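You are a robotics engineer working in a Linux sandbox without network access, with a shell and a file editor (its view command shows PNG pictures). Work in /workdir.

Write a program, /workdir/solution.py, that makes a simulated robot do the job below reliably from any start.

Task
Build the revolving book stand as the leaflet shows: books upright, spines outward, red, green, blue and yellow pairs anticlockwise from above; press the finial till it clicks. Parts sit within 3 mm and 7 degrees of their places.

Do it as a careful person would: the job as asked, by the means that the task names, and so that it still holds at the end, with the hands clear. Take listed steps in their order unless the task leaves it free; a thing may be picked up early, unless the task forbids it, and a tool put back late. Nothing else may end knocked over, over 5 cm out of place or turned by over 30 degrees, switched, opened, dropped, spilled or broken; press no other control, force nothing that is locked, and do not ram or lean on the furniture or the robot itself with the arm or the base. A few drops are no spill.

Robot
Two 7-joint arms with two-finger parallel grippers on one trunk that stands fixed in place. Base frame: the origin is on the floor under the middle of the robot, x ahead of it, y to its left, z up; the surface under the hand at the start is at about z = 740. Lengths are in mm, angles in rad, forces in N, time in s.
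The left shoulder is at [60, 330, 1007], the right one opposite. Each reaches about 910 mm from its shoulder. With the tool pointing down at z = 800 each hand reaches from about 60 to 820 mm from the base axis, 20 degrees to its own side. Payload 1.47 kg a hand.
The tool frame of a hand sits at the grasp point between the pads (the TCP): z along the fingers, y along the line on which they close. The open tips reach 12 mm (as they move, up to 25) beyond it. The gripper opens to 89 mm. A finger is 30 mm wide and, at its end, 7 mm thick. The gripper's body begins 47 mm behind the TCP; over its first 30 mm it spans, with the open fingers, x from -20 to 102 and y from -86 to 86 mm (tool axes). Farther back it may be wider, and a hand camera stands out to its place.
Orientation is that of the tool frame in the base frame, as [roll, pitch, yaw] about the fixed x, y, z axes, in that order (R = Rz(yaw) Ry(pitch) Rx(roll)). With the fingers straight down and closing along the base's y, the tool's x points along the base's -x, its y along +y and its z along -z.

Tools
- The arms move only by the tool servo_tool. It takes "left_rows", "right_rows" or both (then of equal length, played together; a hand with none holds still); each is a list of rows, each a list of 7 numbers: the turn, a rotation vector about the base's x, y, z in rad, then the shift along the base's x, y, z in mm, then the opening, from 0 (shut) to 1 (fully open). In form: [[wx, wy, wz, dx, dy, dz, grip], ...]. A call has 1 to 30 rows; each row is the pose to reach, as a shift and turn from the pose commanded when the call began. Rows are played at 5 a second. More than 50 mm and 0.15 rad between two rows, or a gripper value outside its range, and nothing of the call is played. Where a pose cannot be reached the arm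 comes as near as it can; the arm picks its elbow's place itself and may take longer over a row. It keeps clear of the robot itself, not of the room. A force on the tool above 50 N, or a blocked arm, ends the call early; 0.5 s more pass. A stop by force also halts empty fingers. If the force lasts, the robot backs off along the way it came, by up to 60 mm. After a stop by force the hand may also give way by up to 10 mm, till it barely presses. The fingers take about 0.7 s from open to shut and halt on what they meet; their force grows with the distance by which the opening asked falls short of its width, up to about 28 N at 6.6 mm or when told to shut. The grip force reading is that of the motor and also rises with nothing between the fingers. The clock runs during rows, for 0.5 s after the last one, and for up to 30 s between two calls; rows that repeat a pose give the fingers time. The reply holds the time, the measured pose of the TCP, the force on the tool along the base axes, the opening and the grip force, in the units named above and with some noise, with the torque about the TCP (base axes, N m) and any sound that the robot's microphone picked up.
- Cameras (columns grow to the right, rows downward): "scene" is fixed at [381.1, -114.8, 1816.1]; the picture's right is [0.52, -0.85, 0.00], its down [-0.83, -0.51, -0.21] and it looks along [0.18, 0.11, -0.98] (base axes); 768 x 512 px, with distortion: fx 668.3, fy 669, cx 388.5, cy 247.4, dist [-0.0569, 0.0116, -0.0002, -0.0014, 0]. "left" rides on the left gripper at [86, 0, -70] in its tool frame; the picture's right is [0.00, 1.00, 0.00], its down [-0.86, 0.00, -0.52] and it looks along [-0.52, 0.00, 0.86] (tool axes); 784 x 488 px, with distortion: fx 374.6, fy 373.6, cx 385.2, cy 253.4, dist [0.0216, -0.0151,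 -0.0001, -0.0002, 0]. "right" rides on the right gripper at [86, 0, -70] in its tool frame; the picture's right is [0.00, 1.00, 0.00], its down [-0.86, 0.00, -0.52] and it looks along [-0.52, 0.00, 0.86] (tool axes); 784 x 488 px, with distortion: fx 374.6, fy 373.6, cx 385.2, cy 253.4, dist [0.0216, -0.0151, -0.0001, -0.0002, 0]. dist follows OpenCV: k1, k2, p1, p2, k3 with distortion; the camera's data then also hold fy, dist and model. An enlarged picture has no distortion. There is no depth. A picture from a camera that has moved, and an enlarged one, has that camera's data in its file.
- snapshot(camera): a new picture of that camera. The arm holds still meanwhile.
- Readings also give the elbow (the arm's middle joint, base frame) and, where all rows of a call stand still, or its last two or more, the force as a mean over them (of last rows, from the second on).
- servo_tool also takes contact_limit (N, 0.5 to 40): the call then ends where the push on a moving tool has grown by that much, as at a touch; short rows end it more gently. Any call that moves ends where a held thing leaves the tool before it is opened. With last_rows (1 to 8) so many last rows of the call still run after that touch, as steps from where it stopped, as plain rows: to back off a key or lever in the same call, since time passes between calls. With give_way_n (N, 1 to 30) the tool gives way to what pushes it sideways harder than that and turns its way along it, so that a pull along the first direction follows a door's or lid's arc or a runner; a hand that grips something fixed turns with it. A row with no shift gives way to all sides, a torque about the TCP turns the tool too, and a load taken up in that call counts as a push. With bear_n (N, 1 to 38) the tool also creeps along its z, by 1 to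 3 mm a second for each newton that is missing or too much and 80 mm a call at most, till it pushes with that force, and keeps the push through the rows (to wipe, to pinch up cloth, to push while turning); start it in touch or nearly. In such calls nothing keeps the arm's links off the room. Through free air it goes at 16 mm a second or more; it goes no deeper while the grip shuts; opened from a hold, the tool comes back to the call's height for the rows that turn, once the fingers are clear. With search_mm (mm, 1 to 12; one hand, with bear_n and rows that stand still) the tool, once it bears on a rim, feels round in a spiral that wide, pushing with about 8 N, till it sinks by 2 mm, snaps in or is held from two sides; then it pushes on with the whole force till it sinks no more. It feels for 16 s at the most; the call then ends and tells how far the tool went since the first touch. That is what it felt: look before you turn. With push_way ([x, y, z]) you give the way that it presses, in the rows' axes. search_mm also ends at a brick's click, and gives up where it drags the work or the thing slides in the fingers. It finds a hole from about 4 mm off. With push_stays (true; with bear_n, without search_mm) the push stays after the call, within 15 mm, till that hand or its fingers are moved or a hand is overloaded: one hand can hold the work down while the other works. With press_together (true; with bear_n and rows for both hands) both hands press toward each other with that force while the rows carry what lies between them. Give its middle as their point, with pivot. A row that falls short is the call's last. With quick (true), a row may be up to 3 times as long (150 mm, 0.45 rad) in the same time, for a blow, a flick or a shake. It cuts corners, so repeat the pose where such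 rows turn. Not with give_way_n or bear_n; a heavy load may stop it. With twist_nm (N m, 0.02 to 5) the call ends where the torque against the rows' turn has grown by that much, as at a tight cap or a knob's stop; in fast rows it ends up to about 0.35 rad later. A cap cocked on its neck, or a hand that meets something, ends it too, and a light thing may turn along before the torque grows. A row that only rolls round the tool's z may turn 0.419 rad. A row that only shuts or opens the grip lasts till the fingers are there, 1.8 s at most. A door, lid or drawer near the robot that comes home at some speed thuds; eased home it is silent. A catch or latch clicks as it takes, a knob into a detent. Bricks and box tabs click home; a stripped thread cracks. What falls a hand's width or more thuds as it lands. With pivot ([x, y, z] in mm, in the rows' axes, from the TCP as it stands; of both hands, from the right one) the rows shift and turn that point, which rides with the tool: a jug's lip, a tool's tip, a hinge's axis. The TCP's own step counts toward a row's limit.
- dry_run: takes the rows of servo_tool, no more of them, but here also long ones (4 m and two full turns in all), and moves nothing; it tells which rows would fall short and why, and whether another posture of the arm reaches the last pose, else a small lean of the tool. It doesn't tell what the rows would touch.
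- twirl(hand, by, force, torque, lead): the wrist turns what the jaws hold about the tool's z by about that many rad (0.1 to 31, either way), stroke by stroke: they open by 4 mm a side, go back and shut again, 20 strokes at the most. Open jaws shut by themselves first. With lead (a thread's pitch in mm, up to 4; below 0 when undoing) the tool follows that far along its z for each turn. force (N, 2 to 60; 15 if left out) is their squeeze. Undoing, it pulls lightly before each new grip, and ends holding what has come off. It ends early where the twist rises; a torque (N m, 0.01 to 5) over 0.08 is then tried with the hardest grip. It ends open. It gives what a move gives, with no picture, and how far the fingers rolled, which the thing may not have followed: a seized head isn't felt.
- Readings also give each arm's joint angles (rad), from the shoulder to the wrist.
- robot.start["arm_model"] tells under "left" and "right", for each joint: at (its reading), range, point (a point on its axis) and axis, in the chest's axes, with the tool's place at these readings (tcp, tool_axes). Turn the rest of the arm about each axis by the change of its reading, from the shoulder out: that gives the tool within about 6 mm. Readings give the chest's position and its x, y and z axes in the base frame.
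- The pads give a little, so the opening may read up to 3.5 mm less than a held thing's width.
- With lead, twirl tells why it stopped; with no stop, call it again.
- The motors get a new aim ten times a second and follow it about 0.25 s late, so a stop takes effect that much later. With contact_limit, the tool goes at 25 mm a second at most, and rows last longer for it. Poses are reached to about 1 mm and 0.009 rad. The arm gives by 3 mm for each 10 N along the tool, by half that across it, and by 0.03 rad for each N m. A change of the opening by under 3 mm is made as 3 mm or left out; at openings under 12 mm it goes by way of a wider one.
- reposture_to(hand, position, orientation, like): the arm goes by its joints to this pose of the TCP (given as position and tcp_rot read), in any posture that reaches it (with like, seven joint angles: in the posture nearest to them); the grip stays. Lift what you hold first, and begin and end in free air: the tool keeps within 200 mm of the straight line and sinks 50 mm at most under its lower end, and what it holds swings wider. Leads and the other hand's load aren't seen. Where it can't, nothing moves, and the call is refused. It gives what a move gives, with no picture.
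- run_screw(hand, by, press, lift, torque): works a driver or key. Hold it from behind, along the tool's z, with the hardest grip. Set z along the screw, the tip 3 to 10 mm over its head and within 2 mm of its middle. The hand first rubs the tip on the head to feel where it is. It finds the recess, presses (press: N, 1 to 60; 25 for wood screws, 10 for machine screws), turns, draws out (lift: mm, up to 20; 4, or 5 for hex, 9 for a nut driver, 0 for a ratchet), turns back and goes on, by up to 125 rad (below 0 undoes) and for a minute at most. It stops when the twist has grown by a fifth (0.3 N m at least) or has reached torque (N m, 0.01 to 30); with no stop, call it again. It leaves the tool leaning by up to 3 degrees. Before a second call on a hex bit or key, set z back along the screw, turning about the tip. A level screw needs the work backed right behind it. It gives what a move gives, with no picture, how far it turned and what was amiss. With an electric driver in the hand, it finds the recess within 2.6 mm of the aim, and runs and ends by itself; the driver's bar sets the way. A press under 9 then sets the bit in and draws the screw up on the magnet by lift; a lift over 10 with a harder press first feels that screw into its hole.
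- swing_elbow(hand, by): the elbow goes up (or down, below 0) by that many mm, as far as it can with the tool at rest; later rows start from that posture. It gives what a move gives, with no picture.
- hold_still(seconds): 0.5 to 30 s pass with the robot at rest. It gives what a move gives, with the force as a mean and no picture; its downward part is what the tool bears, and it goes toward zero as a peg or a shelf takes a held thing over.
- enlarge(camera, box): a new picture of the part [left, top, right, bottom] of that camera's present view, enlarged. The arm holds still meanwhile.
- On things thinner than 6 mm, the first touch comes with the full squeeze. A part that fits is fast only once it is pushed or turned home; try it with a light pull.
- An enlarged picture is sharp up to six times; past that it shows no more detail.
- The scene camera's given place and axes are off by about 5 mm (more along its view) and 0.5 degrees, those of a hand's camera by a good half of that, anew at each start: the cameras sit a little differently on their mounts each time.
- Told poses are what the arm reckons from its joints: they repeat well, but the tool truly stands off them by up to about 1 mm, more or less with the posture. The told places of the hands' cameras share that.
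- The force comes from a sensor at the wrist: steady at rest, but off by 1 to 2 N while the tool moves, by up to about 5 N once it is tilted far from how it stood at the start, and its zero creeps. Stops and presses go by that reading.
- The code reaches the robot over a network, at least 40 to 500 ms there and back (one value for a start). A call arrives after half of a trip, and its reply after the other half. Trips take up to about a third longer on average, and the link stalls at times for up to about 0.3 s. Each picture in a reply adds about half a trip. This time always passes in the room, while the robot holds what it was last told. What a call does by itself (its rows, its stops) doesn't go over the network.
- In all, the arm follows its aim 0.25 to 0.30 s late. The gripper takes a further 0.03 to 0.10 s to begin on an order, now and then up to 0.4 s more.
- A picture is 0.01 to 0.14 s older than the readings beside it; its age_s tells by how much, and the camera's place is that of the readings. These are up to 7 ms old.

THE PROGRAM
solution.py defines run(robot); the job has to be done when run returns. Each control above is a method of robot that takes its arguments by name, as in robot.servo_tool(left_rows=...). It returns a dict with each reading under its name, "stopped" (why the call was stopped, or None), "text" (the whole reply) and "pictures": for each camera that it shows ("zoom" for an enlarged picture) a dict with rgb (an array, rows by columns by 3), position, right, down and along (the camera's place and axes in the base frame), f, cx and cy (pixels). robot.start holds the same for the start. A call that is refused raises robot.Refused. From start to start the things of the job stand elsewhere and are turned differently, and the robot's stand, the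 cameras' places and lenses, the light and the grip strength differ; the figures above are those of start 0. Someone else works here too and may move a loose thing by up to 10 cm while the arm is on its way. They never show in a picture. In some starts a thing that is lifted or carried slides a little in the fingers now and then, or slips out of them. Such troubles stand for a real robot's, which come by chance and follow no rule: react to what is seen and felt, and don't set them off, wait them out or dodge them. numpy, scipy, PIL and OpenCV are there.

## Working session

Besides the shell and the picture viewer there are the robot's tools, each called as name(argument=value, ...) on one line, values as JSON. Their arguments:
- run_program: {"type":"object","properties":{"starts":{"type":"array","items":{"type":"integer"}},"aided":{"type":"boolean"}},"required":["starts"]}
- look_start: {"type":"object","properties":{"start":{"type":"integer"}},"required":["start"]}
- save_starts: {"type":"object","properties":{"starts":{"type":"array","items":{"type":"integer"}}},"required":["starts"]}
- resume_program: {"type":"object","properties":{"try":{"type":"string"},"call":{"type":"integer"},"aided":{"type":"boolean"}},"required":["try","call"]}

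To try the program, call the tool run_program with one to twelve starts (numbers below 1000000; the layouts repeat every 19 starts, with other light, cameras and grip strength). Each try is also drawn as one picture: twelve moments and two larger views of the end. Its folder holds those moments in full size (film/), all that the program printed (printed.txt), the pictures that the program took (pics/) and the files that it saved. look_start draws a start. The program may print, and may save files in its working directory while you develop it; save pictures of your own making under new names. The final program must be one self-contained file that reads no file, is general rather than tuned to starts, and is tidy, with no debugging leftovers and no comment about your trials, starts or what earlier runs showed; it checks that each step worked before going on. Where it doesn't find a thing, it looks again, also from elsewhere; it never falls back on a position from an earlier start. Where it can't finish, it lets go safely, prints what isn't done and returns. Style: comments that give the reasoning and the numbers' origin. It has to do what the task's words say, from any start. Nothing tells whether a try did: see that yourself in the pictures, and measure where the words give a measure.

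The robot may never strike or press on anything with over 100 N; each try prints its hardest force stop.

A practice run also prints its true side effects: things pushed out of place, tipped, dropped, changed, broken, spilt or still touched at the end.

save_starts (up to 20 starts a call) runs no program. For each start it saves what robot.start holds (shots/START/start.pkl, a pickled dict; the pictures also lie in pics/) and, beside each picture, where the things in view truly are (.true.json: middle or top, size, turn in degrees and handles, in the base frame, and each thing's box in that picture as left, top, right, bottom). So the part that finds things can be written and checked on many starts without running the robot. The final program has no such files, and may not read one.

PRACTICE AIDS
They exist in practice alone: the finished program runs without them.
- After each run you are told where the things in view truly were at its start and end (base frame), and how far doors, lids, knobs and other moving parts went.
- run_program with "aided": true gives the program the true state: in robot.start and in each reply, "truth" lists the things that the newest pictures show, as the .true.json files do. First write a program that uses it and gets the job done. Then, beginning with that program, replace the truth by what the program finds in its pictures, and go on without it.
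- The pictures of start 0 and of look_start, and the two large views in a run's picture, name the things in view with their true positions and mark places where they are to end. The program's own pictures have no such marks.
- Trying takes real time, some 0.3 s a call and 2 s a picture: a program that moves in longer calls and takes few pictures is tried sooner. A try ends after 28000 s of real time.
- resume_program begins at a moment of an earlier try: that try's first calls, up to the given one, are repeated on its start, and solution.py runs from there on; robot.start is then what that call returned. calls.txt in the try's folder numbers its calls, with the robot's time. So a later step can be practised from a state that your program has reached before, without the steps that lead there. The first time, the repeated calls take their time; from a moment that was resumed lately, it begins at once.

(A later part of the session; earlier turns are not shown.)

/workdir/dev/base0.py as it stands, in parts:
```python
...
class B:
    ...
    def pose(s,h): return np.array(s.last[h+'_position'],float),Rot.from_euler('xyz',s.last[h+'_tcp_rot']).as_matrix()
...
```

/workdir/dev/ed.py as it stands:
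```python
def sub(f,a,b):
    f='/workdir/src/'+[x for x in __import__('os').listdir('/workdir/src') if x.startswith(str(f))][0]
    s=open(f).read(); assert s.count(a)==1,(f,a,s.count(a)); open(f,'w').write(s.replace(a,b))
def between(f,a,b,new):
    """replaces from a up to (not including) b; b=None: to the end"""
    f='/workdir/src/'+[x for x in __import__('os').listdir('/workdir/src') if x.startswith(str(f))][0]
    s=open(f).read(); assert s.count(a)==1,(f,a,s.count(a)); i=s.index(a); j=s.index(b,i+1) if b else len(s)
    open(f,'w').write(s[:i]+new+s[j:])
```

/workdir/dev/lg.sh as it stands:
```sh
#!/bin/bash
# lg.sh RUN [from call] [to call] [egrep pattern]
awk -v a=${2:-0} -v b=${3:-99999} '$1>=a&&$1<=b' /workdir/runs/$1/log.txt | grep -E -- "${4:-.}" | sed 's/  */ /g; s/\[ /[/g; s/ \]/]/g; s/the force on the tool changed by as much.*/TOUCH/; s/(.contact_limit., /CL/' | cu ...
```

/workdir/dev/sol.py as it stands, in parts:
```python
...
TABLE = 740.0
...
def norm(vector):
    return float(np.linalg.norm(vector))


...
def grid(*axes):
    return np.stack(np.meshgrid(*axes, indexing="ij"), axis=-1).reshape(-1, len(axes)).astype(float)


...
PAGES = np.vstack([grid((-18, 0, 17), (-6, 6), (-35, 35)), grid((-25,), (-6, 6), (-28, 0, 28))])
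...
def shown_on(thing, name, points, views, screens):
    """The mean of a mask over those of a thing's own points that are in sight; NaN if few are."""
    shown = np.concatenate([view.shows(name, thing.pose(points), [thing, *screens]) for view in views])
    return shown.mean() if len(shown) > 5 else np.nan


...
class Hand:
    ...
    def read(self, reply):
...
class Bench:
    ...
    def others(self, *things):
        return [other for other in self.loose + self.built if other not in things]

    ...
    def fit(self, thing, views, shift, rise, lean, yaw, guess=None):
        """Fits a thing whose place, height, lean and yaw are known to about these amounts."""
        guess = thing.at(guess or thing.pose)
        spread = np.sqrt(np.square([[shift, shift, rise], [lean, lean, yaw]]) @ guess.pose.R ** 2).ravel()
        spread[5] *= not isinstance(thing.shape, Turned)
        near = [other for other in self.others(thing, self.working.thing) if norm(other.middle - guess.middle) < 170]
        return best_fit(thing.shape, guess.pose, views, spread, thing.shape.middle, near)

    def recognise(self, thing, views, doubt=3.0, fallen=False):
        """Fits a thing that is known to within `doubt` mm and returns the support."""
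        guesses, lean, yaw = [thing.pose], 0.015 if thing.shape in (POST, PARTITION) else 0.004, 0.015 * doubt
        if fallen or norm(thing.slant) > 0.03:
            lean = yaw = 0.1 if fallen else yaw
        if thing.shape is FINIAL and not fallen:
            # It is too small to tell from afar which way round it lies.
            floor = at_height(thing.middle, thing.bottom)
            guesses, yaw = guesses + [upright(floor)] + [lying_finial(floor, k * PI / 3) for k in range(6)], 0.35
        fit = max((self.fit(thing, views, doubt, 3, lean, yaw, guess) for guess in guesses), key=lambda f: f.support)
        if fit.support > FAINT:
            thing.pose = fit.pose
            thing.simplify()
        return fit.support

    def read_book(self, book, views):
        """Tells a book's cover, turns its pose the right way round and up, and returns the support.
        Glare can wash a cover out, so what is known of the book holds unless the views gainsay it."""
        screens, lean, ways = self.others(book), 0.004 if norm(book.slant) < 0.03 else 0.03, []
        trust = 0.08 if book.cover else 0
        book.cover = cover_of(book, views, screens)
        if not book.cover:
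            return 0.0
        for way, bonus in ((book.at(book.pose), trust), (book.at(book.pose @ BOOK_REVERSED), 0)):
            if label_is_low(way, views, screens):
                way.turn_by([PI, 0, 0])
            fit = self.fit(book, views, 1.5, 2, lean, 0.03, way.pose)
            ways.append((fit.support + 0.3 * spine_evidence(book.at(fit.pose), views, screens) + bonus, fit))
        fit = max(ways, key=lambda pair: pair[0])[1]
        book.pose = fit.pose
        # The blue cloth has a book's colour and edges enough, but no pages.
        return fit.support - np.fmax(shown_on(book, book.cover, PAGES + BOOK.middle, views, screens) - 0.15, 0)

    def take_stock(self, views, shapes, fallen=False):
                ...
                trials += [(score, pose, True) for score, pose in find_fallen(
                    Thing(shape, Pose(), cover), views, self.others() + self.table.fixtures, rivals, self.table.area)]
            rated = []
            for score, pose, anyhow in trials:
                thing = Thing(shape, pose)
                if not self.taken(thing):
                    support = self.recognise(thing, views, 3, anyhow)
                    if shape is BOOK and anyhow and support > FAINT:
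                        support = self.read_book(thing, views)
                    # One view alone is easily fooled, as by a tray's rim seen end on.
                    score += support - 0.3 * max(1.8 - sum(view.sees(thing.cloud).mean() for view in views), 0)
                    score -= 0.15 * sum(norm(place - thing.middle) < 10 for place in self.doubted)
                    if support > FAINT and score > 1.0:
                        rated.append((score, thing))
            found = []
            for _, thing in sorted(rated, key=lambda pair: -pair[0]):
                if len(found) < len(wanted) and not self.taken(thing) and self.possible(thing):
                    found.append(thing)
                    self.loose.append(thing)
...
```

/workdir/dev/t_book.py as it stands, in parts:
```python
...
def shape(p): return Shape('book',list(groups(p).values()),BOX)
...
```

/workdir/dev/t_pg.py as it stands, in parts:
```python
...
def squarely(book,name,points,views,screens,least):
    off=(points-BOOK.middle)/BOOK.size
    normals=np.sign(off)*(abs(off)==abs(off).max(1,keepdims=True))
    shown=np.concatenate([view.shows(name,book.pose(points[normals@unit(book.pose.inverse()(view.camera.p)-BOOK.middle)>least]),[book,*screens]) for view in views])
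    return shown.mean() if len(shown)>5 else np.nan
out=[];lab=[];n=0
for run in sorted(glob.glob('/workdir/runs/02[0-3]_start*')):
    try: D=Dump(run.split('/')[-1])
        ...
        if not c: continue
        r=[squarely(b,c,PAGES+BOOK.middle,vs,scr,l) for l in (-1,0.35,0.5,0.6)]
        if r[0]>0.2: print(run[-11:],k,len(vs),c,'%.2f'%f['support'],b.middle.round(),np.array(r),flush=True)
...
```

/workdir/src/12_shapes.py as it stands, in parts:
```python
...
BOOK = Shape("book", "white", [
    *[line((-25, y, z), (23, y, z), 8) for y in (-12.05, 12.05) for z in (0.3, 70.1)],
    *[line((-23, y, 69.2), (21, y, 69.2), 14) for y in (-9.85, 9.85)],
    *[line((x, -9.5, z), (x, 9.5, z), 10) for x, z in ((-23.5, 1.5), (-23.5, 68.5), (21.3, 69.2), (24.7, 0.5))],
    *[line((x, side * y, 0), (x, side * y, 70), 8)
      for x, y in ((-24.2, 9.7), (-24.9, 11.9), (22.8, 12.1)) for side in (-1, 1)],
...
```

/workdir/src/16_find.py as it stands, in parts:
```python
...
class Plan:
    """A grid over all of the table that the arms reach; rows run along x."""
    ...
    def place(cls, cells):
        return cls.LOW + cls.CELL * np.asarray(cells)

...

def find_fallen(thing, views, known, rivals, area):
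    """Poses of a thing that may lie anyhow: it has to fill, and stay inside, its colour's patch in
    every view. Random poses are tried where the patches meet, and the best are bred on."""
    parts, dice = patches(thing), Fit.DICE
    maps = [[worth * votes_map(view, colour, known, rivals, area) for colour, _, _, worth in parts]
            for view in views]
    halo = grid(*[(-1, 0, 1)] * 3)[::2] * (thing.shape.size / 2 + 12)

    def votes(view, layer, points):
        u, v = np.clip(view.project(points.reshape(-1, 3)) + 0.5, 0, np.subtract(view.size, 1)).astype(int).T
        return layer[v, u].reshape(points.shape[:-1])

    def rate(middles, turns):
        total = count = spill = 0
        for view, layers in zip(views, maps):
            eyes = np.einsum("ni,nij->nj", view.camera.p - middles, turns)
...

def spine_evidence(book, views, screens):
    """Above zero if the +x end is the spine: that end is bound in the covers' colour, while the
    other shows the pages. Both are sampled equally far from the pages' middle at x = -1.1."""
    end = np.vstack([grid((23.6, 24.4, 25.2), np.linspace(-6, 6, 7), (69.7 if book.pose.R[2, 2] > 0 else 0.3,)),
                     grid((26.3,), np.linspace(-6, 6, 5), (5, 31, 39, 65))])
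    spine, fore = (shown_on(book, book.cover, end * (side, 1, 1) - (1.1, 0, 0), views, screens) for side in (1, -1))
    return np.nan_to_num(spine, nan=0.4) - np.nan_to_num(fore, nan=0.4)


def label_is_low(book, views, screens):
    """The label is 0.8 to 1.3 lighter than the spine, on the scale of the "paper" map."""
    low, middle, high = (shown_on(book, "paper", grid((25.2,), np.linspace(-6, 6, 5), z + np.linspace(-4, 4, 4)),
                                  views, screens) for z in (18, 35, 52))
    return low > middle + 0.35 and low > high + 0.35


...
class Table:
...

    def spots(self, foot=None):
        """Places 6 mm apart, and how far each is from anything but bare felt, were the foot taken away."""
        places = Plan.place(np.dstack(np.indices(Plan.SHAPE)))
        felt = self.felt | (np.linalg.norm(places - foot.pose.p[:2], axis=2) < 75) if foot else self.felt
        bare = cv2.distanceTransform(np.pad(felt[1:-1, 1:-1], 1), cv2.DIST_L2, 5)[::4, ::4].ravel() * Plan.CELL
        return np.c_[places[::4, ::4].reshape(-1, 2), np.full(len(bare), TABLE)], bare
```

```bash
cd /workdir/dev && export OMP_NUM_THREADS=1 OPENBLAS_NUM_THREADS=1 && python - <<'E'
s=open('t_pg.py').read()
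s=s.replace("r=[squarely(b,c,PAGES+BOOK.middle,vs,scr,l) for l in (-1,0.35,0.5,0.6)]","r=[squarely(b,c,PAGES*(1,y,1)+BOOK.middle,vs,scr,l) for y,l in ((1,-1),(0.2,-1),(0.2,0.15),(0.2,0.25))]+[shown_on(b,c,grid(*[(-1,0,1)]*3)[::2]*(BOOK.size/2+12)+BOOK.middle,vs,scr)]")
s=s.replace("02[0-3]_start*","02[0-3]_start[47][0-9]")
open('t_pg.py','w').write(s)
E
timeout 560 python t_pg.py | head -90; sed -n 130,150p ../src/12_shapes.py
```

```text
020_start47 665 4 blue 0.56 [ 628. -547.  774.] [0.67 0.67 0.67  nan 0.86]
020_start47 675 4 blue 0.61 [ 601. -488.  804.] [0.75 0.75 0.67 0.67 0.  ]
020_start48 483 4 blue 0.49 [ 553. -590.  793.] [0.5  1.    nan  nan 0.45]
020_start48 486 4 blue 0.43 [ 563. -624.  772.] [1.  1.  nan nan 0.5]
022_start70 535 4 blue 0.70 [ 641. -176.  766.] [0.54 0.54 0.   0.   0.19]
022_start70 565 4 blue 0.50 [ 703. -621.  762.] [0.62 0.88 0.88 0.88 0.64]
022_start70 580 4 blue 0.50 [ 706. -561.  808.] [0.67 1.   1.   1.   0.5 ]
022_start70 584 4 blue 0.45 [ 693. -566.  778.] [0.79 0.86  nan  nan 0.25]
022_start70 592 4 blue 0.46 [ 677. -607.  803.] [0.83 0.75 0.75 0.75 0.33]
022_start70 669 4 blue 0.46 [ 720. -576.  776.] [0.67 0.83 0.83 0.83 0.5 ]
022_start70 687 4 blue 0.44 [ 692. -562.  807.] [0.75 0.88 0.83 0.83 0.7 ]
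022_start70 699 4 blue 0.57 [ 706. -510.  816.] [0.57 0.57  nan  nan 0.31]
022_start70 762 4 blue 0.48 [ 715. -554.  792.] [0.67  nan  nan  nan 0.43]
022_start70 768 4 blue 0.45 [ 692. -628.  779.] [0.33 0.25  nan  nan 0.42]
023_start75 394 4 green 0.67 [ 534. -395.  760.] [0.31 0.14 0.   0.   0.08]
023_start75 455 1 green 0.66 [ 534. -395.  761.] [0.67 0.5  0.5  0.5  0.08]
023_start75 463 4 green 0.61 [ 534. -395.  760.] [0.33 0.38 0.   0.   0.08]
023_start75 487 1 green 0.78 [ 533. -396.  764.] [0.44 0.   0.   0.   0.08]
023_start75 490 1 green 0.62 [ 535. -393.  763.] [0.67 0.33 0.   0.   0.12]
023_start75 493 1 green 0.67 [ 538. -394.  761.] [0.75 0.75 0.75 0.5  0.08]
023_start75 502 4 green 0.58 [ 537. -394.  762.] [0.29 0.42 0.29 0.22 0.08]
023_start75 538 4 green 0.67 [ 537. -394.  762.] [0.38 0.23 0.38 0.38 0.09]
023_start75 593 4 green 0.64 [ 537. -394.  762.] [0.47 0.41 0.36 0.27 0.08]
023_start75 613 4 green 0.71 [ 537. -394.  763.] [0.41 0.45 0.39 0.46 0.09]
023_start75 637 4 green 0.88 [ 537. -393.  761.] [0.33 0.38 0.   0.   0.07]
023_start75 656 4 green 0.53 [ 538. -361.  803.] [0.38 0.17 0.17 0.17 0.09]
023_start75 660 4 green 0.43 [ 519. -293.  879.] [0.5  0.5  0.67 0.67 0.11]
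023_start75 690 4 green 0.63 [ 537. -394.  763.] [0.31 0.19 0.19 0.2  0.08]
023_start75 711 4 green 0.66 [ 537. -394.  762.] [0.43 0.45 0.38 0.33 0.08]
023_start75 748 4 green 0.75 [ 537. -394.  762.] [0.41 0.29 0.27 0.33 0.06]
023_start75 802 4 green 0.87 [ 536. -394.  760.] [0.3 0.3 0.3 0.  0. ]
023_start75 825 4 green 0.51 [ 527. -312.  828.] [0.25 0.14  nan  nan 0.  ]
023_start75 845 4 green 0.71 [ 538. -395.  760.] [0.3  0.29 0.18 0.18 0.08]
023_start75 879 4 green 0.67 [ 537. -394.  763.] [0.27 0.4  0.31 0.33 0.08]
023_start75 925 4 green 0.86 [ 536. -392.  763.] [0.42 0.42 0.   0.   0.08]
023_start75 933 4 green 0.66 [ 534. -375.  782.] [0.5 0.5 1.  1.  0.1]
023_start75 974 4 green 0.66 [ 537. -394.  762.] [0.4  0.19 0.19 0.29 0.06]
023_start75 998 4 green 0.69 [ 537. -394.  762.] [0.5  0.47 0.5  0.5  0.08]
023_start75 1041 4 green 0.58 [ 537. -394.  762.] [0.38 0.36 0.27 0.27 0.08]
023_start75 1067 4 green 0.65 [ 537. -394.  763.] [0.35 0.33 0.31 0.38 0.08]
023_start75 1096 4 green 0.89 [ 537. -393.  761.] [0.33 0.31 0.   0.   0.08]
023_start75 1118 4 green 0.61 [ 514. -304.  870.] [0.5  0.5  0.67 0.67 0.11]
023_start75 1148 4 green 0.64 [ 537. -394.  763.] [0.47 0.44 0.39 0.27 0.06]
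023_start75 1174 4 green 0.67 [ 537. -394.  762.] [0.27 0.47 0.4  0.33 0.08]
023_start75 1260 4 green 0.64 [ 537. -394.  762.] [0.36 0.26 0.25 0.22 0.08]
023_start75 1298 1 green 0.62 [ 536. -394.  762.] [0.67 0.33 0.33 0.33 0.08]
99
               (54, 6.2), (70, 4.7), (75, 6.3), (79, 4.8), (81, 6.7), (89, 6.7), (89.01, 3.9), (94, 3.9),
               (98.2, 2.2)],
              [(8.01, 6.7, 30), (89, 6.7, 36), (98.2, 2.2, 16)], [((-6.5, -6.5, 0), (6.5, 6.5, 98))], 2.5)
FINIAL = Turned("finial", "brass", [(0, 11), (13, 11), (15.5, 5.8), (21, 9.7), (24, 9.9), (31, 4)],
                [(0, 11, 40), (0, 4.2, 20), (13, 11, 40), (31, 4, 12)], [((-10, -10, 0), (10, 10, 31))], 1.2)
FINIAL_DROOP = 0.11    # on its side it tips by this angle onto its bulb
# A book's spine faces its +x and bears a label near the top. The pages lie a little inside the covers.
BOOK = Shape("book", "white", [
    *[line((-25, y, z), (23, y, z), 8) for y in (-12.05, 12.05) for z in (0.3, 70.1)],
    *[line((-23, y, 69.2), (21, y, 69.2), 14) for y in (-9.85, 9.85)],
    *[line((x, -9.5, z), (x, 9.5, z), 10) for x, z in ((-23.5, 1.5), (-23.5, 68.5), (21.3, 69.2), (24.7, 0.5))],
    *[line((x, side * y, 0), (x, side * y, 70), 8)
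      for x, y in ((-24.2, 9.7), (-24.9, 11.9), (22.8, 12.1)) for side in (-1, 1)],
    line((24.2, -11, 69.3), (24.2, 11, 69.3), 5),
    *[line((25, -8.6, z), (25, 8.6, z), 8) for z in (44.3, 60.3)],
    *[line((25, y, 44.3), (25, y, 60.3), 5) for y in (-8.6, 8.6)]],
    [((-23.2, -11.6, 1.4), (24.4, 11.6, 68.3))], bulk=[((-25, -12, 0), (25, 12, 70))])
BOOK_REVERSED = upright([-2.2, 0, 0], PI)    # turned end for end about the middle of its pages
SAME_UPSIDE_DOWN = (RING, PARTITION, POST)
BROAD = (FOOT, LOWER_DECK, TOP_DECK)    # too broad to tip over, or to be turned over
WEIGHTS = {FOOT: 11.5, LOWER_DECK: 3.0, TOP_DECK: 1.7}    # N, by the wrist's sensor; the rest weigh under 1
```

```bash
cd /workdir/dev && cat arm.py; cat t_reach.py | head -40; cat ed.py; grep -n "dry_run" -r ../src | head
```

```text
import pickle,numpy as np,sys
from scipy.spatial.transform import Rotation as Ro
from scipy.optimize import least_squares
np.set_printoptions(precision=2,suppress=True,linewidth=170)
S=pickle.load(open('/workdir/shots/0/start.pkl','rb')); M=S['arm_model']['left']
J=[{k:M[k][i] for k in('at','range','point','axis')} for i in range(7)]
def fk(q):
    R=np.eye(3);p=np.zeros(3)
    for j,a in zip(J,q):
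        r=Ro.from_rotvec(np.array(j['axis'])/np.linalg.norm(j['axis'])*(a-j['at'])).as_matrix(); pt=np.array(j['point'])
        p=p+R@(pt-r@pt); R=R@r
    return R@np.array(M['tcp'])+p+[0,0,1007],R@np.array(M['tool_axes']).T
def ik(p,z=(0,0,-1),q0=(0,1.5,1)):
    f=lambda x:fk([0,x[0],0,x[1],0,x[2],0])
    r=least_squares(lambda x:np.r_[(f(x)[0]-p)[[0,2]],200*(f(x)[1][:,2]-z)],q0); return r.x,r.cost
if __name__=='__main__':
    print([j['range'] for j in J])
    for z in (780,850,945,1020,1070):
        print(z,*['x%d %s'%(x,ik(np.array([x,330,z]))[0]) for x in (260,350,450,550,650)])
import sys; sys.path.insert(0,'/workdir/dev')
from sol import *
class H(Hand):
    def __init__(s): s.side='right'; s.sign=-1; s.thing=None
h=H()
tips = tool_pose([25, 0, 14], 0.0, -0.14) @ Pose([15, 0, -tip_reach(12)])
for d in (520,530,540,545,550,560):
    w=[]
    for b in np.radians([25,35,45,55]):
        c=at_height(SHOULDER['right']+d*turn_z(b)[:,0],DECK_SEAT)
        w.append([round(min(h.spare_reach(h.lifted(upright(c,y)@on_side(s,seat)@Pose([29,0,0])@tips,POST_TIPS)) for s in range(4) for seat in BOOK_SEATS)) for y in (0,-0.3,0.3)])
    print(d,w)
def sub(f,a,b):
    f='/workdir/src/'+[x for x in __import__('os').listdir('/workdir/src') if x.startswith(str(f))][0]
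    s=open(f).read(); assert s.count(a)==1,(f,a,s.count(a)); open(f,'w').write(s.replace(a,b))
def between(f,a,b,new):
    """replaces from a up to (not including) b; b=None: to the end"""
    f='/workdir/src/'+[x for x in __import__('os').listdir('/workdir/src') if x.startswith(str(f))][0]
    s=open(f).read(); assert s.count(a)==1,(f,a,s.count(a)); i=s.index(a); j=s.index(b,i+1) if b else len(s)
    open(f,'w').write(s[:i]+new+s[j:])
```

```bash
cd /workdir && W=250 dev/lg.sh 023_start76 0 9999 'STEP|PRINT|PICK|LOWER' | head -70; grep -n "59[0-9]" runs/023_start75/calls.txt | sed -n '1,3p' | cut -c1-300
```

```text
0 0 STEP looking the kit over
48 123 STEP the foot
53 159 PICK foot [564.69 -19.72 740.] yaw -0.00 lean [0. 0.] up [-0. -0. 1.] bottom 740.00 grasp [564.69 -19.72 869.77] yaw -90.00 lean [-0. -0.] w 8.00 room 15.00 cost 0.00 set 0.00
61 169 PRINT the foot, attempt 1: the foot slipped out of the fingers
74 201 PICK foot [563.42 -19.48 740.] yaw -0.00 lean [-0. -0.] up [0. 0. 1.] bottom 740.00 grasp [563.42 -19.48 869.77] yaw -0.00 lean [0. 0.] w 8.00 room 15.00 cost 0.00 set 0.00
90 227 LOWER foot None [502.19 -21.6 741.71] 740.00
93 231 STEP the bearing ring
98 237 PICK bearing ring [702.62 57.2 740.] yaw -0.00 lean [-0. 0.] up [0. -0. 1.] bottom 740.00 grasp [702.62 57.2 765.46] yaw 45.00 lean [0. -0.] w 36.00 room 14.35 cost 0.00 set 0.00
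108 248 PRINT the bearing ring, attempt 1: the foot is not where it was
115 264 LOWER bearing ring None [702.98 56.67 739.56] 740.00
132 301 PICK bearing ring [703. 55.43 740.] yaw 0.13 lean [0. -0.] up [-0. 0. 1.] bottom 740.00 grasp [703. 55.43 765.46] yaw -59.87 lean [-0. 0.] w 36.00 room 15.00 cost 0.00 set 0.00
149 325 LOWER bearing ring None [579.03 -70.87 826.71] 830.00
152 328 STEP the lower deck
157 334 PICK lower deck [667.57 305.7 748.] yaw -2.84 lean [-0. -0.] up [0. 0. 1.] bottom 748.00 grasp [667.57 305.7 842.61] yaw -92.84 lean [0. 0.] w 31.00 room 15.00 cost 0.00 set 0.00
176 366 LOWER lower deck None [579.15 -70.74 765.54] 766.00
179 368 STEP setting up the right camera
209 413 STEP partition 1
216 450 PICK partition [448.19 167.94 747.9] yaw 87.25 lean [0. -0.] up [0. 0. 1.] bottom 748.00 grasp [448.19 167.94 835.51] yaw 87.25 lean [-0. 0.] w 5.00 room 15.00 cost 0.00 set 0.00
229 468 PRINT partition 1, attempt 1: the left arm met something
238 488 LOWER partition None [449.08 167.72 749.99] 747.90
252 509 PRINT partition 1, attempt 2: the partition is not where it was seen
271 542 PICK partition [573.7 161.94 747.9] yaw 87.38 lean [0. -0.] up [0. 0. 1.] bottom 748.00 grasp [573.7 161.94 835.51] yaw 87.38 lean [-0. 0.] w 5.00 room 15.00 cost 0.00 set 0.00
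284 560 PRINT partition 1, attempt 3: the left arm met something
295 582 LOWER partition None [574.27 162.04 745.52] 747.90
309 619 PRINT partition 1, attempt 4: the partition is not where it was seen
322 654 PICK partition [489.69 166.17 747.9] yaw 87.72 lean [0. 0.] up [-0. 0. 1.] bottom 748.00 grasp [489.69 166.17 835.51] yaw 87.72 lean [-0. -0.] w 5.00 room 15.00 cost 0.00 set 0.00
340 677 LOWER partition None [623.48 -62.17 770.51] 771.80
343 679 STEP partition 2
348 685 PICK partition [531.42 163.99 747.9] yaw 86.94 lean [0. 0.] up [-0. 0. 1.] bottom 748.00 grasp [531.42 163.99 835.51] yaw -93.06 lean [-0. -0.] w 5.00 room 15.00 cost 0.00 set 0.00
367 706 LOWER partition None [570.09 -26.31 771.25] 771.75
370 708 STEP partition 3
375 714 PICK partition [412.49 80.1 742.83] yaw 176.07 lean [7.04 69.08] up [0.02 0.94 0.34] bottom 740.00 grasp [419.6 131.06 782.63] yaw -97.08 lean [-4.08 -25.43] w 51.70 room 13.48 cost 7.65 set 0.78
396 753 LOWER partition None [471.83 476.03 739.35] 740.02
407 768 PICK partition [471.79 475.98 739.9] yaw 119.51 lean [-0. 0.] up [-0. -0. 1.] bottom 740.00 grasp [471.79 475.98 827.51] yaw 119.51 lean [0. -0.] w 5.00 room 15.00 cost 0.00 set 0.00
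428 792 LOWER partition None [533.22 -80.92 780.61] 771.77
436 800 LOWER partition None [534.32 -79.39 780.6] 771.77
441 806 LOWER partition None [533.81 -80.28 770.66] 771.77
444 809 STEP partition 4
449 814 PICK partition [598.63 79.33 752.05] yaw 167.53 lean [0.14 71.17] up [-0.07 0.94 0.32] bottom 748.00 grasp [597.22 125.1 790.51] yaw 88.55 lean [2.95 -23.01] w 51.70 room 12.37 cost 8.43 set -0.84
457 830 PRINT partition 4, attempt 1: the fingers missed the partition
475 875 PICK partition [605.83 77.94 758.51] yaw -1.67 lean [4.26 83.34] up [-0. 1. -0.09] bottom 748.00 grasp [608.43 114.04 778.13] yaw 85.74 lean [-3.58 -59.9] w 51.70 room 7.88 cost 12.42 set -0.61
497 919 LOWER partition None [616.37 464.24 740.5] 740.01
506 930 PICK partition [616.96 463.37 739.9] yaw 30.07 lean [-0. 0.] up [0. -0. 1.] bottom 740.00 grasp [616.96 463.37 827.51] yaw -149.93 lean [0. -0.] w 5.00 room 15.00 cost 0.00 set 0.00
525 953 PRINT partition 4, attempt 2: the left arm was stopped: stopped in row 2 (left hand): TOUCH
536 974 LOWER partition None [617.13 463.16 735.43] 739.90
552 1029 PRINT partition 4, attempt 3: the partition is not where it was seen
566 1059 PICK partition [600.21 454.5 765.85] yaw 28.90 lean [61.1 28.9] up [-1. -0. 0.] bottom 740.00 grasp [634.05 473.17 788.93] yaw -151.10 lean [36.64 19.23] w 5.00 room 15.00 cost 6.21 set -0.82
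588 1104 LOWER partition None [640.07 477.13 740.11] 739.95
596 1114 PRINT partition 4, attempt 4: the left arm fell short of its aim
615 1154 PICK partition [639.7 476.61 739.9] yaw -179.95 lean [-0. 0.] up [-0. 0. 1.] bottom 740.00 grasp [639.7 476.61 827.51] yaw -179.95 lean [0. -0.] w 5.00 room 15.00 cost 0.00 set 0.00
628 1171 PRINT partition 4, attempt 5: the left arm met something
637 1192 LOWER partition None [639.04 477.55 735.37] 739.90
653 1220 PRINT partition 4, attempt 6: the partition is not where it was seen
669 1254 PICK partition [509.29 477.14 765.85] yaw 179.58 lean [89.58 -0.42] up [1. 0. 0.] bottom 740.00 grasp [547.94 476.86 788.93] yaw 179.58 lean [42.97 -0.29] w 5.00 room 15.00 cost 6.21 set -0.82
691 1296 LOWER partition None [556.29 476.4 739.98] 739.97
698 1304 PRINT partition 4, attempt 7: the partition is not where it was seen
717 1334 PICK partition [560.35 477.97 742.59] yaw 177.34 lean [-0.7 -80.36] up [0.01 -0.99 0.17] bottom 740.00 grasp [559.86 430.58 768.06] yaw 89.23 lean [0.04 25.78] w 51.70 room 15.00 cost 6.11 set 0.95
742 1378 LOWER partition None [561.89 469.94 739.83] 740.20
749 1389 PRINT partition 4, attempt 8: the partition is not where it was seen
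765 1427 PICK partition [557.44 469.92 742.5] yaw 97.71 lean [-89.77 -0.23] up [-0. 1. -0.] bottom 740.00 grasp [501.07 469.7 765.33] yaw -179.77 lean [60.16 0.2] w 51.70 room 12.66 cost 12.00 set -0.52
789 1475 LOWER partition None [514.08 475.54 740.79] 740.01
798 1486 PICK partition [514.64 475.69 739.9] yaw 89.83 lean [-0. 0.] up [-0. -0. 1.] bottom 740.00 grasp [514.64 475.69 827.51] yaw -90.17 lean [0. -0.] w 5.00 room 15.00 cost 0.00 set 0.00
812 1505 PRINT partition 4, attempt 9: the left arm met something
823 1528 LOWER partition None [515.36 475.25 736.54] 739.90
840 1558 PRINT partition 4, attempt 10: the partition is not where it was seen
853 1586 PICK partition [544.93 463.33 743.34] yaw -165.13 lean [3.71 -78.96] up [-0.03 -0.98 0.18] bottom 740.00 grasp [546.63 427.37 769.05] yaw -85.86 lean [-1.36 42.98] w 51.70 room 14.15 cost 8.32 set -0.64
875 1632 LOWER partition None [543.66 470.38 741.09] 739.94
887 1647 PICK partition [544.08 470.82 739.9] yaw -92.72 lean [0. -0.] up [-0. -0. 1.] bottom 740.00 grasp [544.08 470.82 827.51] yaw 87.28 lean [-0. 0.] w 5.00 room 15.00 cost 0.00 set 0.00
898 1662 PRINT partition 4, attempt 11: the left arm met something
910 1684 LOWER partition None [544.74 471.06 740.01] 739.90
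290:290 592.1 s servo_tool
291:291 592.4 s enlarge
292:292 594.1 s servo_tool
```

```bash
cd /workdir && W=210 dev/lg.sh 023_start76 216 240 | grep -v 'fit#' ; echo; W=210 dev/lg.sh 023_start76 519 538 | grep -v 'fit#'; W=600 dev/lg.sh 023_start76 0 133 'RESTOCK' | tail -3; cd dev; python arm.py
```

```text
216 450 PICK partition [448.19 167.94 747.9] yaw 87.25 lean [0. -0.] up [0. 0. 1.] bottom 748.00 grasp [448.19 167.94 835.51] yaw 87.25 lean [-0. 0.] w 5.00 room 15.00 cost 0.00 set 0.00
217 452 . l ser 2 [-0.5 -1.1 -12.] -> [448.1, 167.8, 868.3] F [-0.3, -0.2, -0.3] o 16.90 j357 [-0.04 -0. -1.22] 
218 454 . l ser 7 [0. 0. -32.8] CL5) -> [448.2, 167.9, 835.7] F [0.0, -0.1, -0.4] o 16.90 j357 [-0.04 0. -1.23] 
219 454 . l ser 1 [0. 0. 0.] -> [448.2, 167.9, 835.8] F [-0.2, -0.2, -0.1] o 4.70 j357 [-0.04 0. -1.23] 
221 456 . l ser 2 [0. -0. 4.] -> [447.8, 168.1, 839.1] F [-0.2, -0.1, -0.4] o 4.70 j357 [-0.04 0. -1.22] 
222 457 . l ser 2 [0. -0. 7.9] -> [448.0, 167.9, 847.2] F [-0.3, -0.2, -0.7] o 4.70 j357 [-0.04 0. -1.22] 
223 458 . l ser 3 [0. -0. 15.8] -> [447.8, 168.0, 863.1] F [-0.3, -0.2, -0.4] o 4.70 j357 [-0.04 -0. -1.22] 
224 460 . l ser 4 [0. 0. 88.7] -> [448.4, 167.6, 952.1] F [-0.2, -0.2, -0.6] o 4.70 j357 [-0.03 -0.01 -1.22] 
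225 463 . l ser 13 [227.5 -131. 19.2] -> [675.2, 36.4, 971.1] F [0.0, -0.3, -0.4] o 4.70 j357 [-0.14 0.11 0.4] 
226 465 . l ser 4 [-66.3 -110.6 -0.] -> [610.0, -73.0, 971.1] F [0.0, -0.1, -0.3] o 4.70 j357 [-0.12 0.09 0.59] 
227 465 SEE_LOAD partition n 18 moved [0.14 0.13 -0.07] [0.11 0.05 -0.29]
229 468 . l ser 5 [18.1 -11.2 -85.3] -> [637.3, -79.8, 898.2] F [15.2, 0.7, 11.3] o 5.20 j357 [-0.12 0.09 0.57] 
229 468 PRINT partition 1, attempt 1: the left arm met something
230 469 . l ser 4 [-27.4 19.4 111.5] -> [600.2, -65.1, 997.0] F [-0.7, -0.1, -0.8] o 4.70 j357 [-0.11 0.08 0.58] 
231 471 . l ser 3 [9.7 4.7 12.7] CL8) -> [610.1, -60.3, 1009.9] F [-0.2, -0.1, -0.4] o 4.70 j357 [-0.11 0.08 0.58] 
232 475 . l ser 13 [-161.4 227.9 -0.8] -> [448.9, 166.0, 1009.9] F [-0.3, -0.1, -0.5] o 4.70 j357 [-0.07 -0.02 -1.21] 
233 479 . l ser 20 [-0. 0.1 -99.4] CL6) -> [448.6, 167.5, 909.6] F [-0.1, -0.1, -0.2] o 4.70 j357 [-0.07 -0.02 -1.22] 
234 482 . l ser 10 [-0.1 0.1 -49.8] CL6) -> [449.0, 167.3, 859.8] F [-0.3, -0.1, -0.4] o 4.70 j357 [-0.07 -0.01 -1.22] 
235 483 . l ser 2 [0. -0. -2.] -> [448.6, 167.2, 857.9] F [-0.4, -0.2, -0.3] o 4.70 j357 [-0.07 -0.01 -1.22] 
235 483 SETTLE [-0.31 0.05 -0.01] yaw 0.38 lean [0.02 -0.09]
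236 485 . l ser 7 [0. 0. -9.] CL3) -> [448.9, 167.2, 848.6] F [-0.4, -0.1, -0.6] o 4.70 j357 [-0.07 -0.01 -1.22] 
237 486 . l ser 2 [0. 0. -8.7] CL6) -> [449.3, 167.2, 840.5] F [-0.3, -0.2, -0.4] o 4.70 j357 [-0.07 -0.01 -1.22] 
238 488 . l ser 7 [0. 0. -8.6] CL3) -> [449.4, 167.3, 838.0] F [-0.3, -0.1, 0.0] o 4.70 j357 [-0.06 -0.01 -1.22] {'stopped': "stopped in row 5 (left hand): TOUCH
238 488 LOWER partition None [449.08 167.72 749.99] 747.90
239 489 . l ser 1 [0. 0. 0.] -> [449.4, 167.3, 838.0] F [-0.2, -0.1, -0.3] o 16.90 j357 [-0.06 -0.01 -1.23] 
240 490 . l ser 4 [0. 0. 30.] -> [449.0, 167.4, 868.3] F [-0.1, -0.2, -0.2] o 16.90 j357 [-0.06 -0.01 -1.23] 

520 948 . l ser 5 [8.1 -10. -85.4] -> [587.0, -122.4, 884.9] F [-3.3, -1.2, 1.0] o 5.20 j357 [0.38 -0.31 -0.24] 
521 948 SEE_LOAD partition n 19 moved [0. 1.56 0.02] [-0.79 -0. -0.95]
523 950 . l ser 2 [3.8 6.2 -14.7] -> [588.9, -120.3, 876.6] F [-6.7, -4.6, 7.9] o 5.20 j357 [0.37 -0.31 -0.17] 
524 951 . l swi 1 [0 0 0] -> [589.2, -120.1, 876.5] F [-7.4, -4.0, 7.8] o 5.20 j357 [0.1 -0.09 -0.26] 
525 953 . l ser 2 [3.5 5.1 -6.2] CL8) -> [589.2, -119.9, 876.7] F [-1.8, -0.9, 0.7] o 5.20 j357 [0.11 -0.08 -0.26] {'stopped': "stopped in row 2 (left hand): TOUCH
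525 953 PRINT partition 4, attempt 2: the left arm was stopped: stopped in row 2 (left hand): TOUCH
526 954 . l ser 5 [-19.4 16.5 132.3] -> [570.7, -103.1, 1008.1] F [-0.1, 0.1, -0.5] o 5.20 j357 [0.11 -0.08 -0.27] 
527 958 . l ser 14 [47.8 567.1 -0.1] -> [617.5, 464.8, 1008.2] F [-0.3, 0.0, -0.3] o 5.20 j357 [-0.32 0.11 0.21] 
528 962 . l ser 20 [0. -0.1 -98.1] CL6) -> [618.2, 464.0, 910.2] F [-0.2, 0.1, -0.2] o 5.20 j357 [-0.3 0.14 0.2] 
529 965 . l ser 12 [0. -0.1 -58.9] CL6) -> [617.8, 463.8, 850.6] F [-0.1, 0.1, -0.3] o 5.20 j357 [-0.32 0.19 0.16] 
530 966 . l ser 2 [0. 0. -2.] -> [617.8, 463.6, 849.6] F [-0.1, -0.1, -0.3] o 5.20 j357 [-0.32 0.19 0.16] 
531 967 . l ser 1 [-0.3 0.2 0.] -> [617.9, 463.7, 849.8] F [-0.1, -0.1, -0.4] o 5.20 j357 [-0.32 0.19 0.16] 
532 968 . l ser 1 [-0.4 0.1 0.] -> [617.9, 463.7, 849.8] F [-0.1, -0.1, -0.4] o 5.20 j357 [-0.32 0.19 0.16] 
533 969 . l ser 1 [-0.4 0.1 0.] -> [616.8, 464.3, 849.7] F [0.0, -0.1, -0.5] o 5.20 j357 [-0.32 0.19 0.16] 
533 969 SETTLE [-0.09 0.52 0.23] yaw 0.11 lean [-0.15 0.33]
534 971 . l ser 7 [0. 0. -9.] CL3) -> [617.0, 464.1, 840.6] F [-0.1, -0.2, -0.6] o 5.20 j357 [-0.32 0.19 0.16] 
535 972 . l ser 2 [0. 0. -9.1] CL6) -> [617.0, 463.9, 831.4] F [0.0, -0.1, -0.3] o 5.20 j357 [-0.31 0.2 0.15] 
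536 974 . l ser 6 [0. 0. -7.9] CL3) -> [617.2, 464.2, 823.0] F [-0.1, 0.1, -0.3] o 5.20 j357 [-0.31 0.2 0.15] 
536 974 LOWER partition None [617.13 463.16 735.43] 739.90
537 975 . l ser 1 [0. 0. 0.] -> [617.3, 464.2, 823.1] F [-0.1, 0.1, -0.1] o 16.90 j357 [-0.31 0.2 0.15] 
538 976 . l ser 4 [0. 0. 30.] -> [617.1, 464.0, 853.1] F [0.0, 0.0, -0.3] o 16.90 j357 [-0.32 0.18 0.16] 
48 123 RESTOCK missing [] 3 finial [643. 173. 759.] -26 up [-1. 0. -0.09]; bearing ring [702. 58. 742.] 0; partition [532. 164. 749.] 87; partition [490. 166. 749.] 87; partition [574. 162. 750.] 87; partition [448. 168. 749.] 87; top deck [502. 314. 748.] -3; foot [565. -19. 740.] 0; lower deck [668. 305. 750.] -3
69 182 RESTOCK missing [] 3 foot [564. -20. 740.] 0; finial [643. 173. 759.] -26 up [-1. 0. -0.09]; bearing ring [702. 58. 742.] 0; partition [532. 164. 749.] 87; partition [490. 166. 749.] 87; partition [574. 162. 750.] 87; partition [448. 168. 749.] 87; top deck [502. 314. 748.] -3; lower deck [668. 305. 750.] -3; post [481. -361. 748.] -0; post [480. -248. 749.] 0; post [481. -304. 750.] -0; post [480. -192. 750.] 0; red book [654. -247. 750.] -177; blue book [655. -189. 748.] 177; green book [537. -186. 745.] 55; yellow book [586. -250. 750.] -179; green book [574. -415. 738.] -5; blue boo
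126 280 RESTOCK missing [] 3 foot [579. -71. 740.] -0; finial [643. 173. 759.] -26 up [-1. 0. -0.09]; bearing ring [703. 57. 740.] 0; partition [532. 164. 749.] 87; partition [490. 166. 749.] 87; partition [574. 162. 750.] 87; partition [448. 168. 749.] 87; top deck [502. 314. 748.] -3; lower deck [668. 305. 750.] -3; post [481. -361. 748.] -0; post [480. -248. 749.] 0; post [481. -304. 750.] -0; post [480. -192. 750.] 0; red book [654. -247. 750.] -177; blue book [655. -189. 748.] 177; green book [537. -186. 745.] 55; yellow book [586. -250. 750.] -179; green book [574. -415. 738.] -5; blue b
[[-3.05433, 3.05433], [-2.02458, 2.05949], [-3.05433, 3.05433], [-0.05236, 3.15905], [-3.05433, 3.05433], [-1.65806, 3.10669], [-3.05433, 3.05433]]
780 x260 [-0.59  3.19  0.54] x350 [-0.18  2.89  0.43] x450 [0.11 2.54 0.49] x550 [0.36 2.16 0.61] x650 [0.63 1.72 0.79]
850 x260 [-0.93  3.09  0.98] x350 [-0.44  2.83  0.75] x450 [-0.08  2.5   0.72] x550 [0.22 2.13 0.79] x650 [0.52 1.68 0.94]
945 x260 [-1.05  2.86  1.33] x350 [-0.62  2.65  1.11] x450 [-0.24  2.36  1.02] x550 [0.09 2.   1.05] x650 [0.42 1.54 1.17]
1020 x260 [-1.02  2.64  1.52] x350 [-0.66  2.46  1.34] x450 [-0.3   2.19  1.25] x550 [0.04 1.84 1.26] x650 [0.4  1.36 1.38]
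1070 x260 [-0.97  2.47  1.64] x350 [-0.65  2.31  1.47] x450 [-0.3   2.05  1.39] x550 [0.04 1.7  1.4 ] x650 [0.43 1.18 1.53]
```

View /workdir/runs/023_start76/film.png

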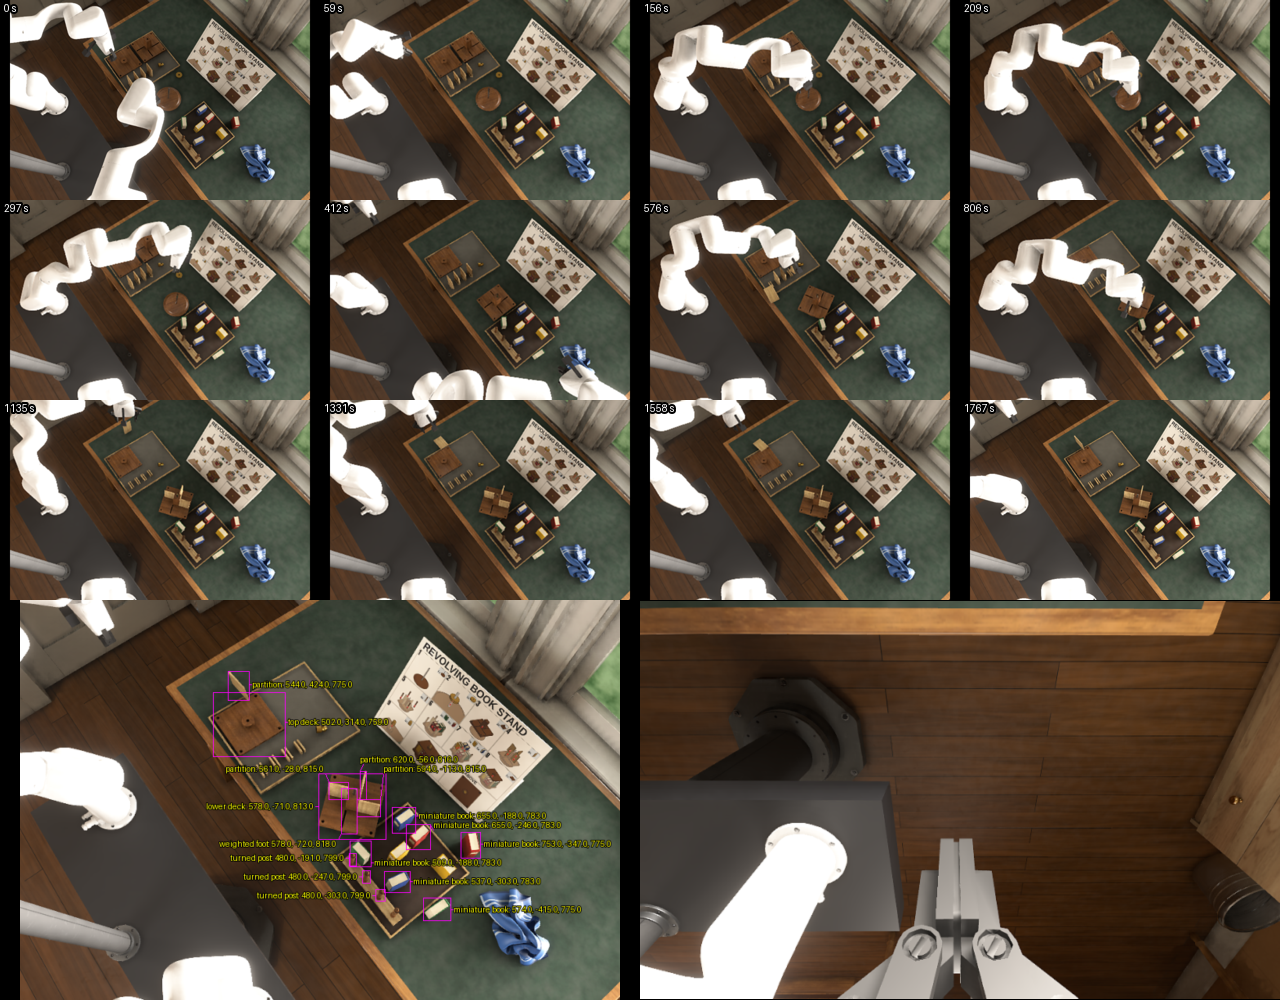

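```bash
cd /workdir/dev && python - <<'E'
from ed import *
between(16,'    def spots(self, foot=None):',None,'''    def spots(self, foot=None):
        """Places 6 mm apart, and how far each is from anything but bare felt. Wherever the foot has
        stood there is felt under it."""
        places = Plan.place(np.dstack(np.indices(Plan.SHAPE)))
        if foot:
            self.felt |= np.linalg.norm(places - foot.pose.p[:2], axis=2) < 75
        bare = cv2.distanceTransform(np.pad(self.felt[1:-1, 1:-1], 1), cv2.DIST_L2, 5)[::4, ::4].ravel() * Plan.CELL
        return np.c_[places[::4, ::4].reshape(-1, 2), np.full(len(bare), TABLE)], bare
''')
sub(16,'''    halo = grid(*[(-1, 0, 1)] * 3)[::2] * (thing.shape.size / 2 + 12)
''','''    halo = halo_of(thing.shape)
''')
sub(16,'''def find_fallen(''','''def halo_of(shape):
    """Points about a shape's middle that lie 12 mm outside it."""
    return grid(*[(-1, 0, 1)] * 3)[::2] * (shape.size / 2 + 12)


def find_fallen(''')
between(16,'def spine_evidence','def label_is_low','''def cloth_evidence(book, views, screens):
    """The blue cloth has a book's colour and edges enough, but that colour also shows all round it
    and where the pages would be. On a book it shows at under a fifth and a half of those points."""
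    return sum(np.fmax(shown_on(book, book.cover, points + BOOK.middle, views, screens) - usual, 0)
               for points, usual in ((halo_of(BOOK), 0.2), (PAGES * (1, 0.2, 1), 0.5)))


def spine_evidence(book, views, screens):
    """Above zero if the +x end is the spine: that end is bound in the covers' colour, while the
    other shows the pages. Both are sampled equally far from the pages' middle at x = -1.1.
    A book that lies flat shows its ends too slantwise to tell."""
    end = np.vstack([grid((23.6, 24.4, 25.2), np.linspace(-6, 6, 7), (69.7 if book.pose.R[2, 2] > 0 else 0.3,)),
                     grid((26.3,), np.linspace(-6, 6, 5), (5, 31, 39, 65))])
    spine, fore = (shown_on(book, book.cover, end * (side, 1, 1) - (1.1, 0, 0), views, screens) for side in (1, -1))
    return (np.nan_to_num(spine, nan=0.4) - np.nan_to_num(fore, nan=0.4)) * (1 - abs(book.pose.R[2, 1]))


''')
sub(30,'''        # The blue cloth has a book's colour and edges enough, but no pages.
        return fit.support - np.fmax(shown_on(book, book.cover, PAGES + BOOK.middle, views, screens) - 0.15, 0)
''','''        return fit.support
''')
sub(30,'''                        support = self.read_book(thing, views)
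''','''                        support = self.read_book(thing, views)
                        support -= cloth_evidence(thing, views, self.others()) if thing.cover == "blue" else 0
''')
E
grep -n "def shown_on" -A6 ../src/16_find.py; cd ..; for r in runs/02[0-3]_start*; do awk -v r=$r '/j357/{s=$0; sub(/.*j357 \[ */,"",s); split(s,a," "); j=a[2]+0; if(j<0)j=-j; if(j>2&&!f){f=1; print r,$1,step,pick} if(j<1)f=0} /STEP/{step=$4" "$5" "$6} /PICK/{pick=$NF}' $r/log.txt; done; grep -h PICK runs/02[0-3]_start*/log.txt | awk '$NF!="0.00" && $NF!="-0.00"{print $NF}' | sort -n | tr '\n' ' '
```

```text
221:def shown_on(thing, name, points, views, screens):
222-    """The mean of a mask over those of a thing's own points that are in sight; NaN if few are."""
223-    shown = np.concatenate([view.shows(name, thing.pose(points), [thing, *screens]) for view in views])
224-    return shown.mean() if len(shown) > 5 else np.nan
225-
226-
227-def cover_of(book, views, screens):
runs/020_start47 272 partition 4  -0.87
runs/020_start48 677 blue book 2 1.12
runs/020_start50 856 the finial  0.00
runs/020_start52 580 partition 4  1.12
runs/020_start62 827 the finial  0.00
runs/022_start68 840 the finial  0.00
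runs/022_start72 786 the finial  0.00
runs/023_start75 593 green book 2 1.12
runs/023_start76 391 partition 3  0.78
runs/023_start76 593 partition 4  -0.82
runs/023_start76 673 partition 4  -0.82
runs/023_start76 686 partition 4  -0.82
runs/023_start76 733 partition 4  0.95
runs/023_start76 767 partition 4  -0.52
runs/023_start81 144 the lower deck -0.58
runs/023_start85 782 the finial  0.00
-0.87 -0.86 -0.84 -0.82 -0.82 -0.82 -0.82 -0.82 -0.65 -0.64 -0.61 -0.58 -0.52 -0.52 -0.13 -0.13 -0.13 -0.13 -0.13 -0.12 -0.12 -0.02 0.04 0.05 0.13 0.13 0.13 0.13 0.40 0.40 0.40 0.78 0.95 1.12 1.12 1.12 1.12 1.12 732.22 732.71 732.95 733.39 733.44 733.54 733.95 740.00 740.00 740.00 740.00 740.00 748.00 769.12 awk: fatal: cannot open file `runs/021_start52/log.txt' for reading: No such file or directory
```

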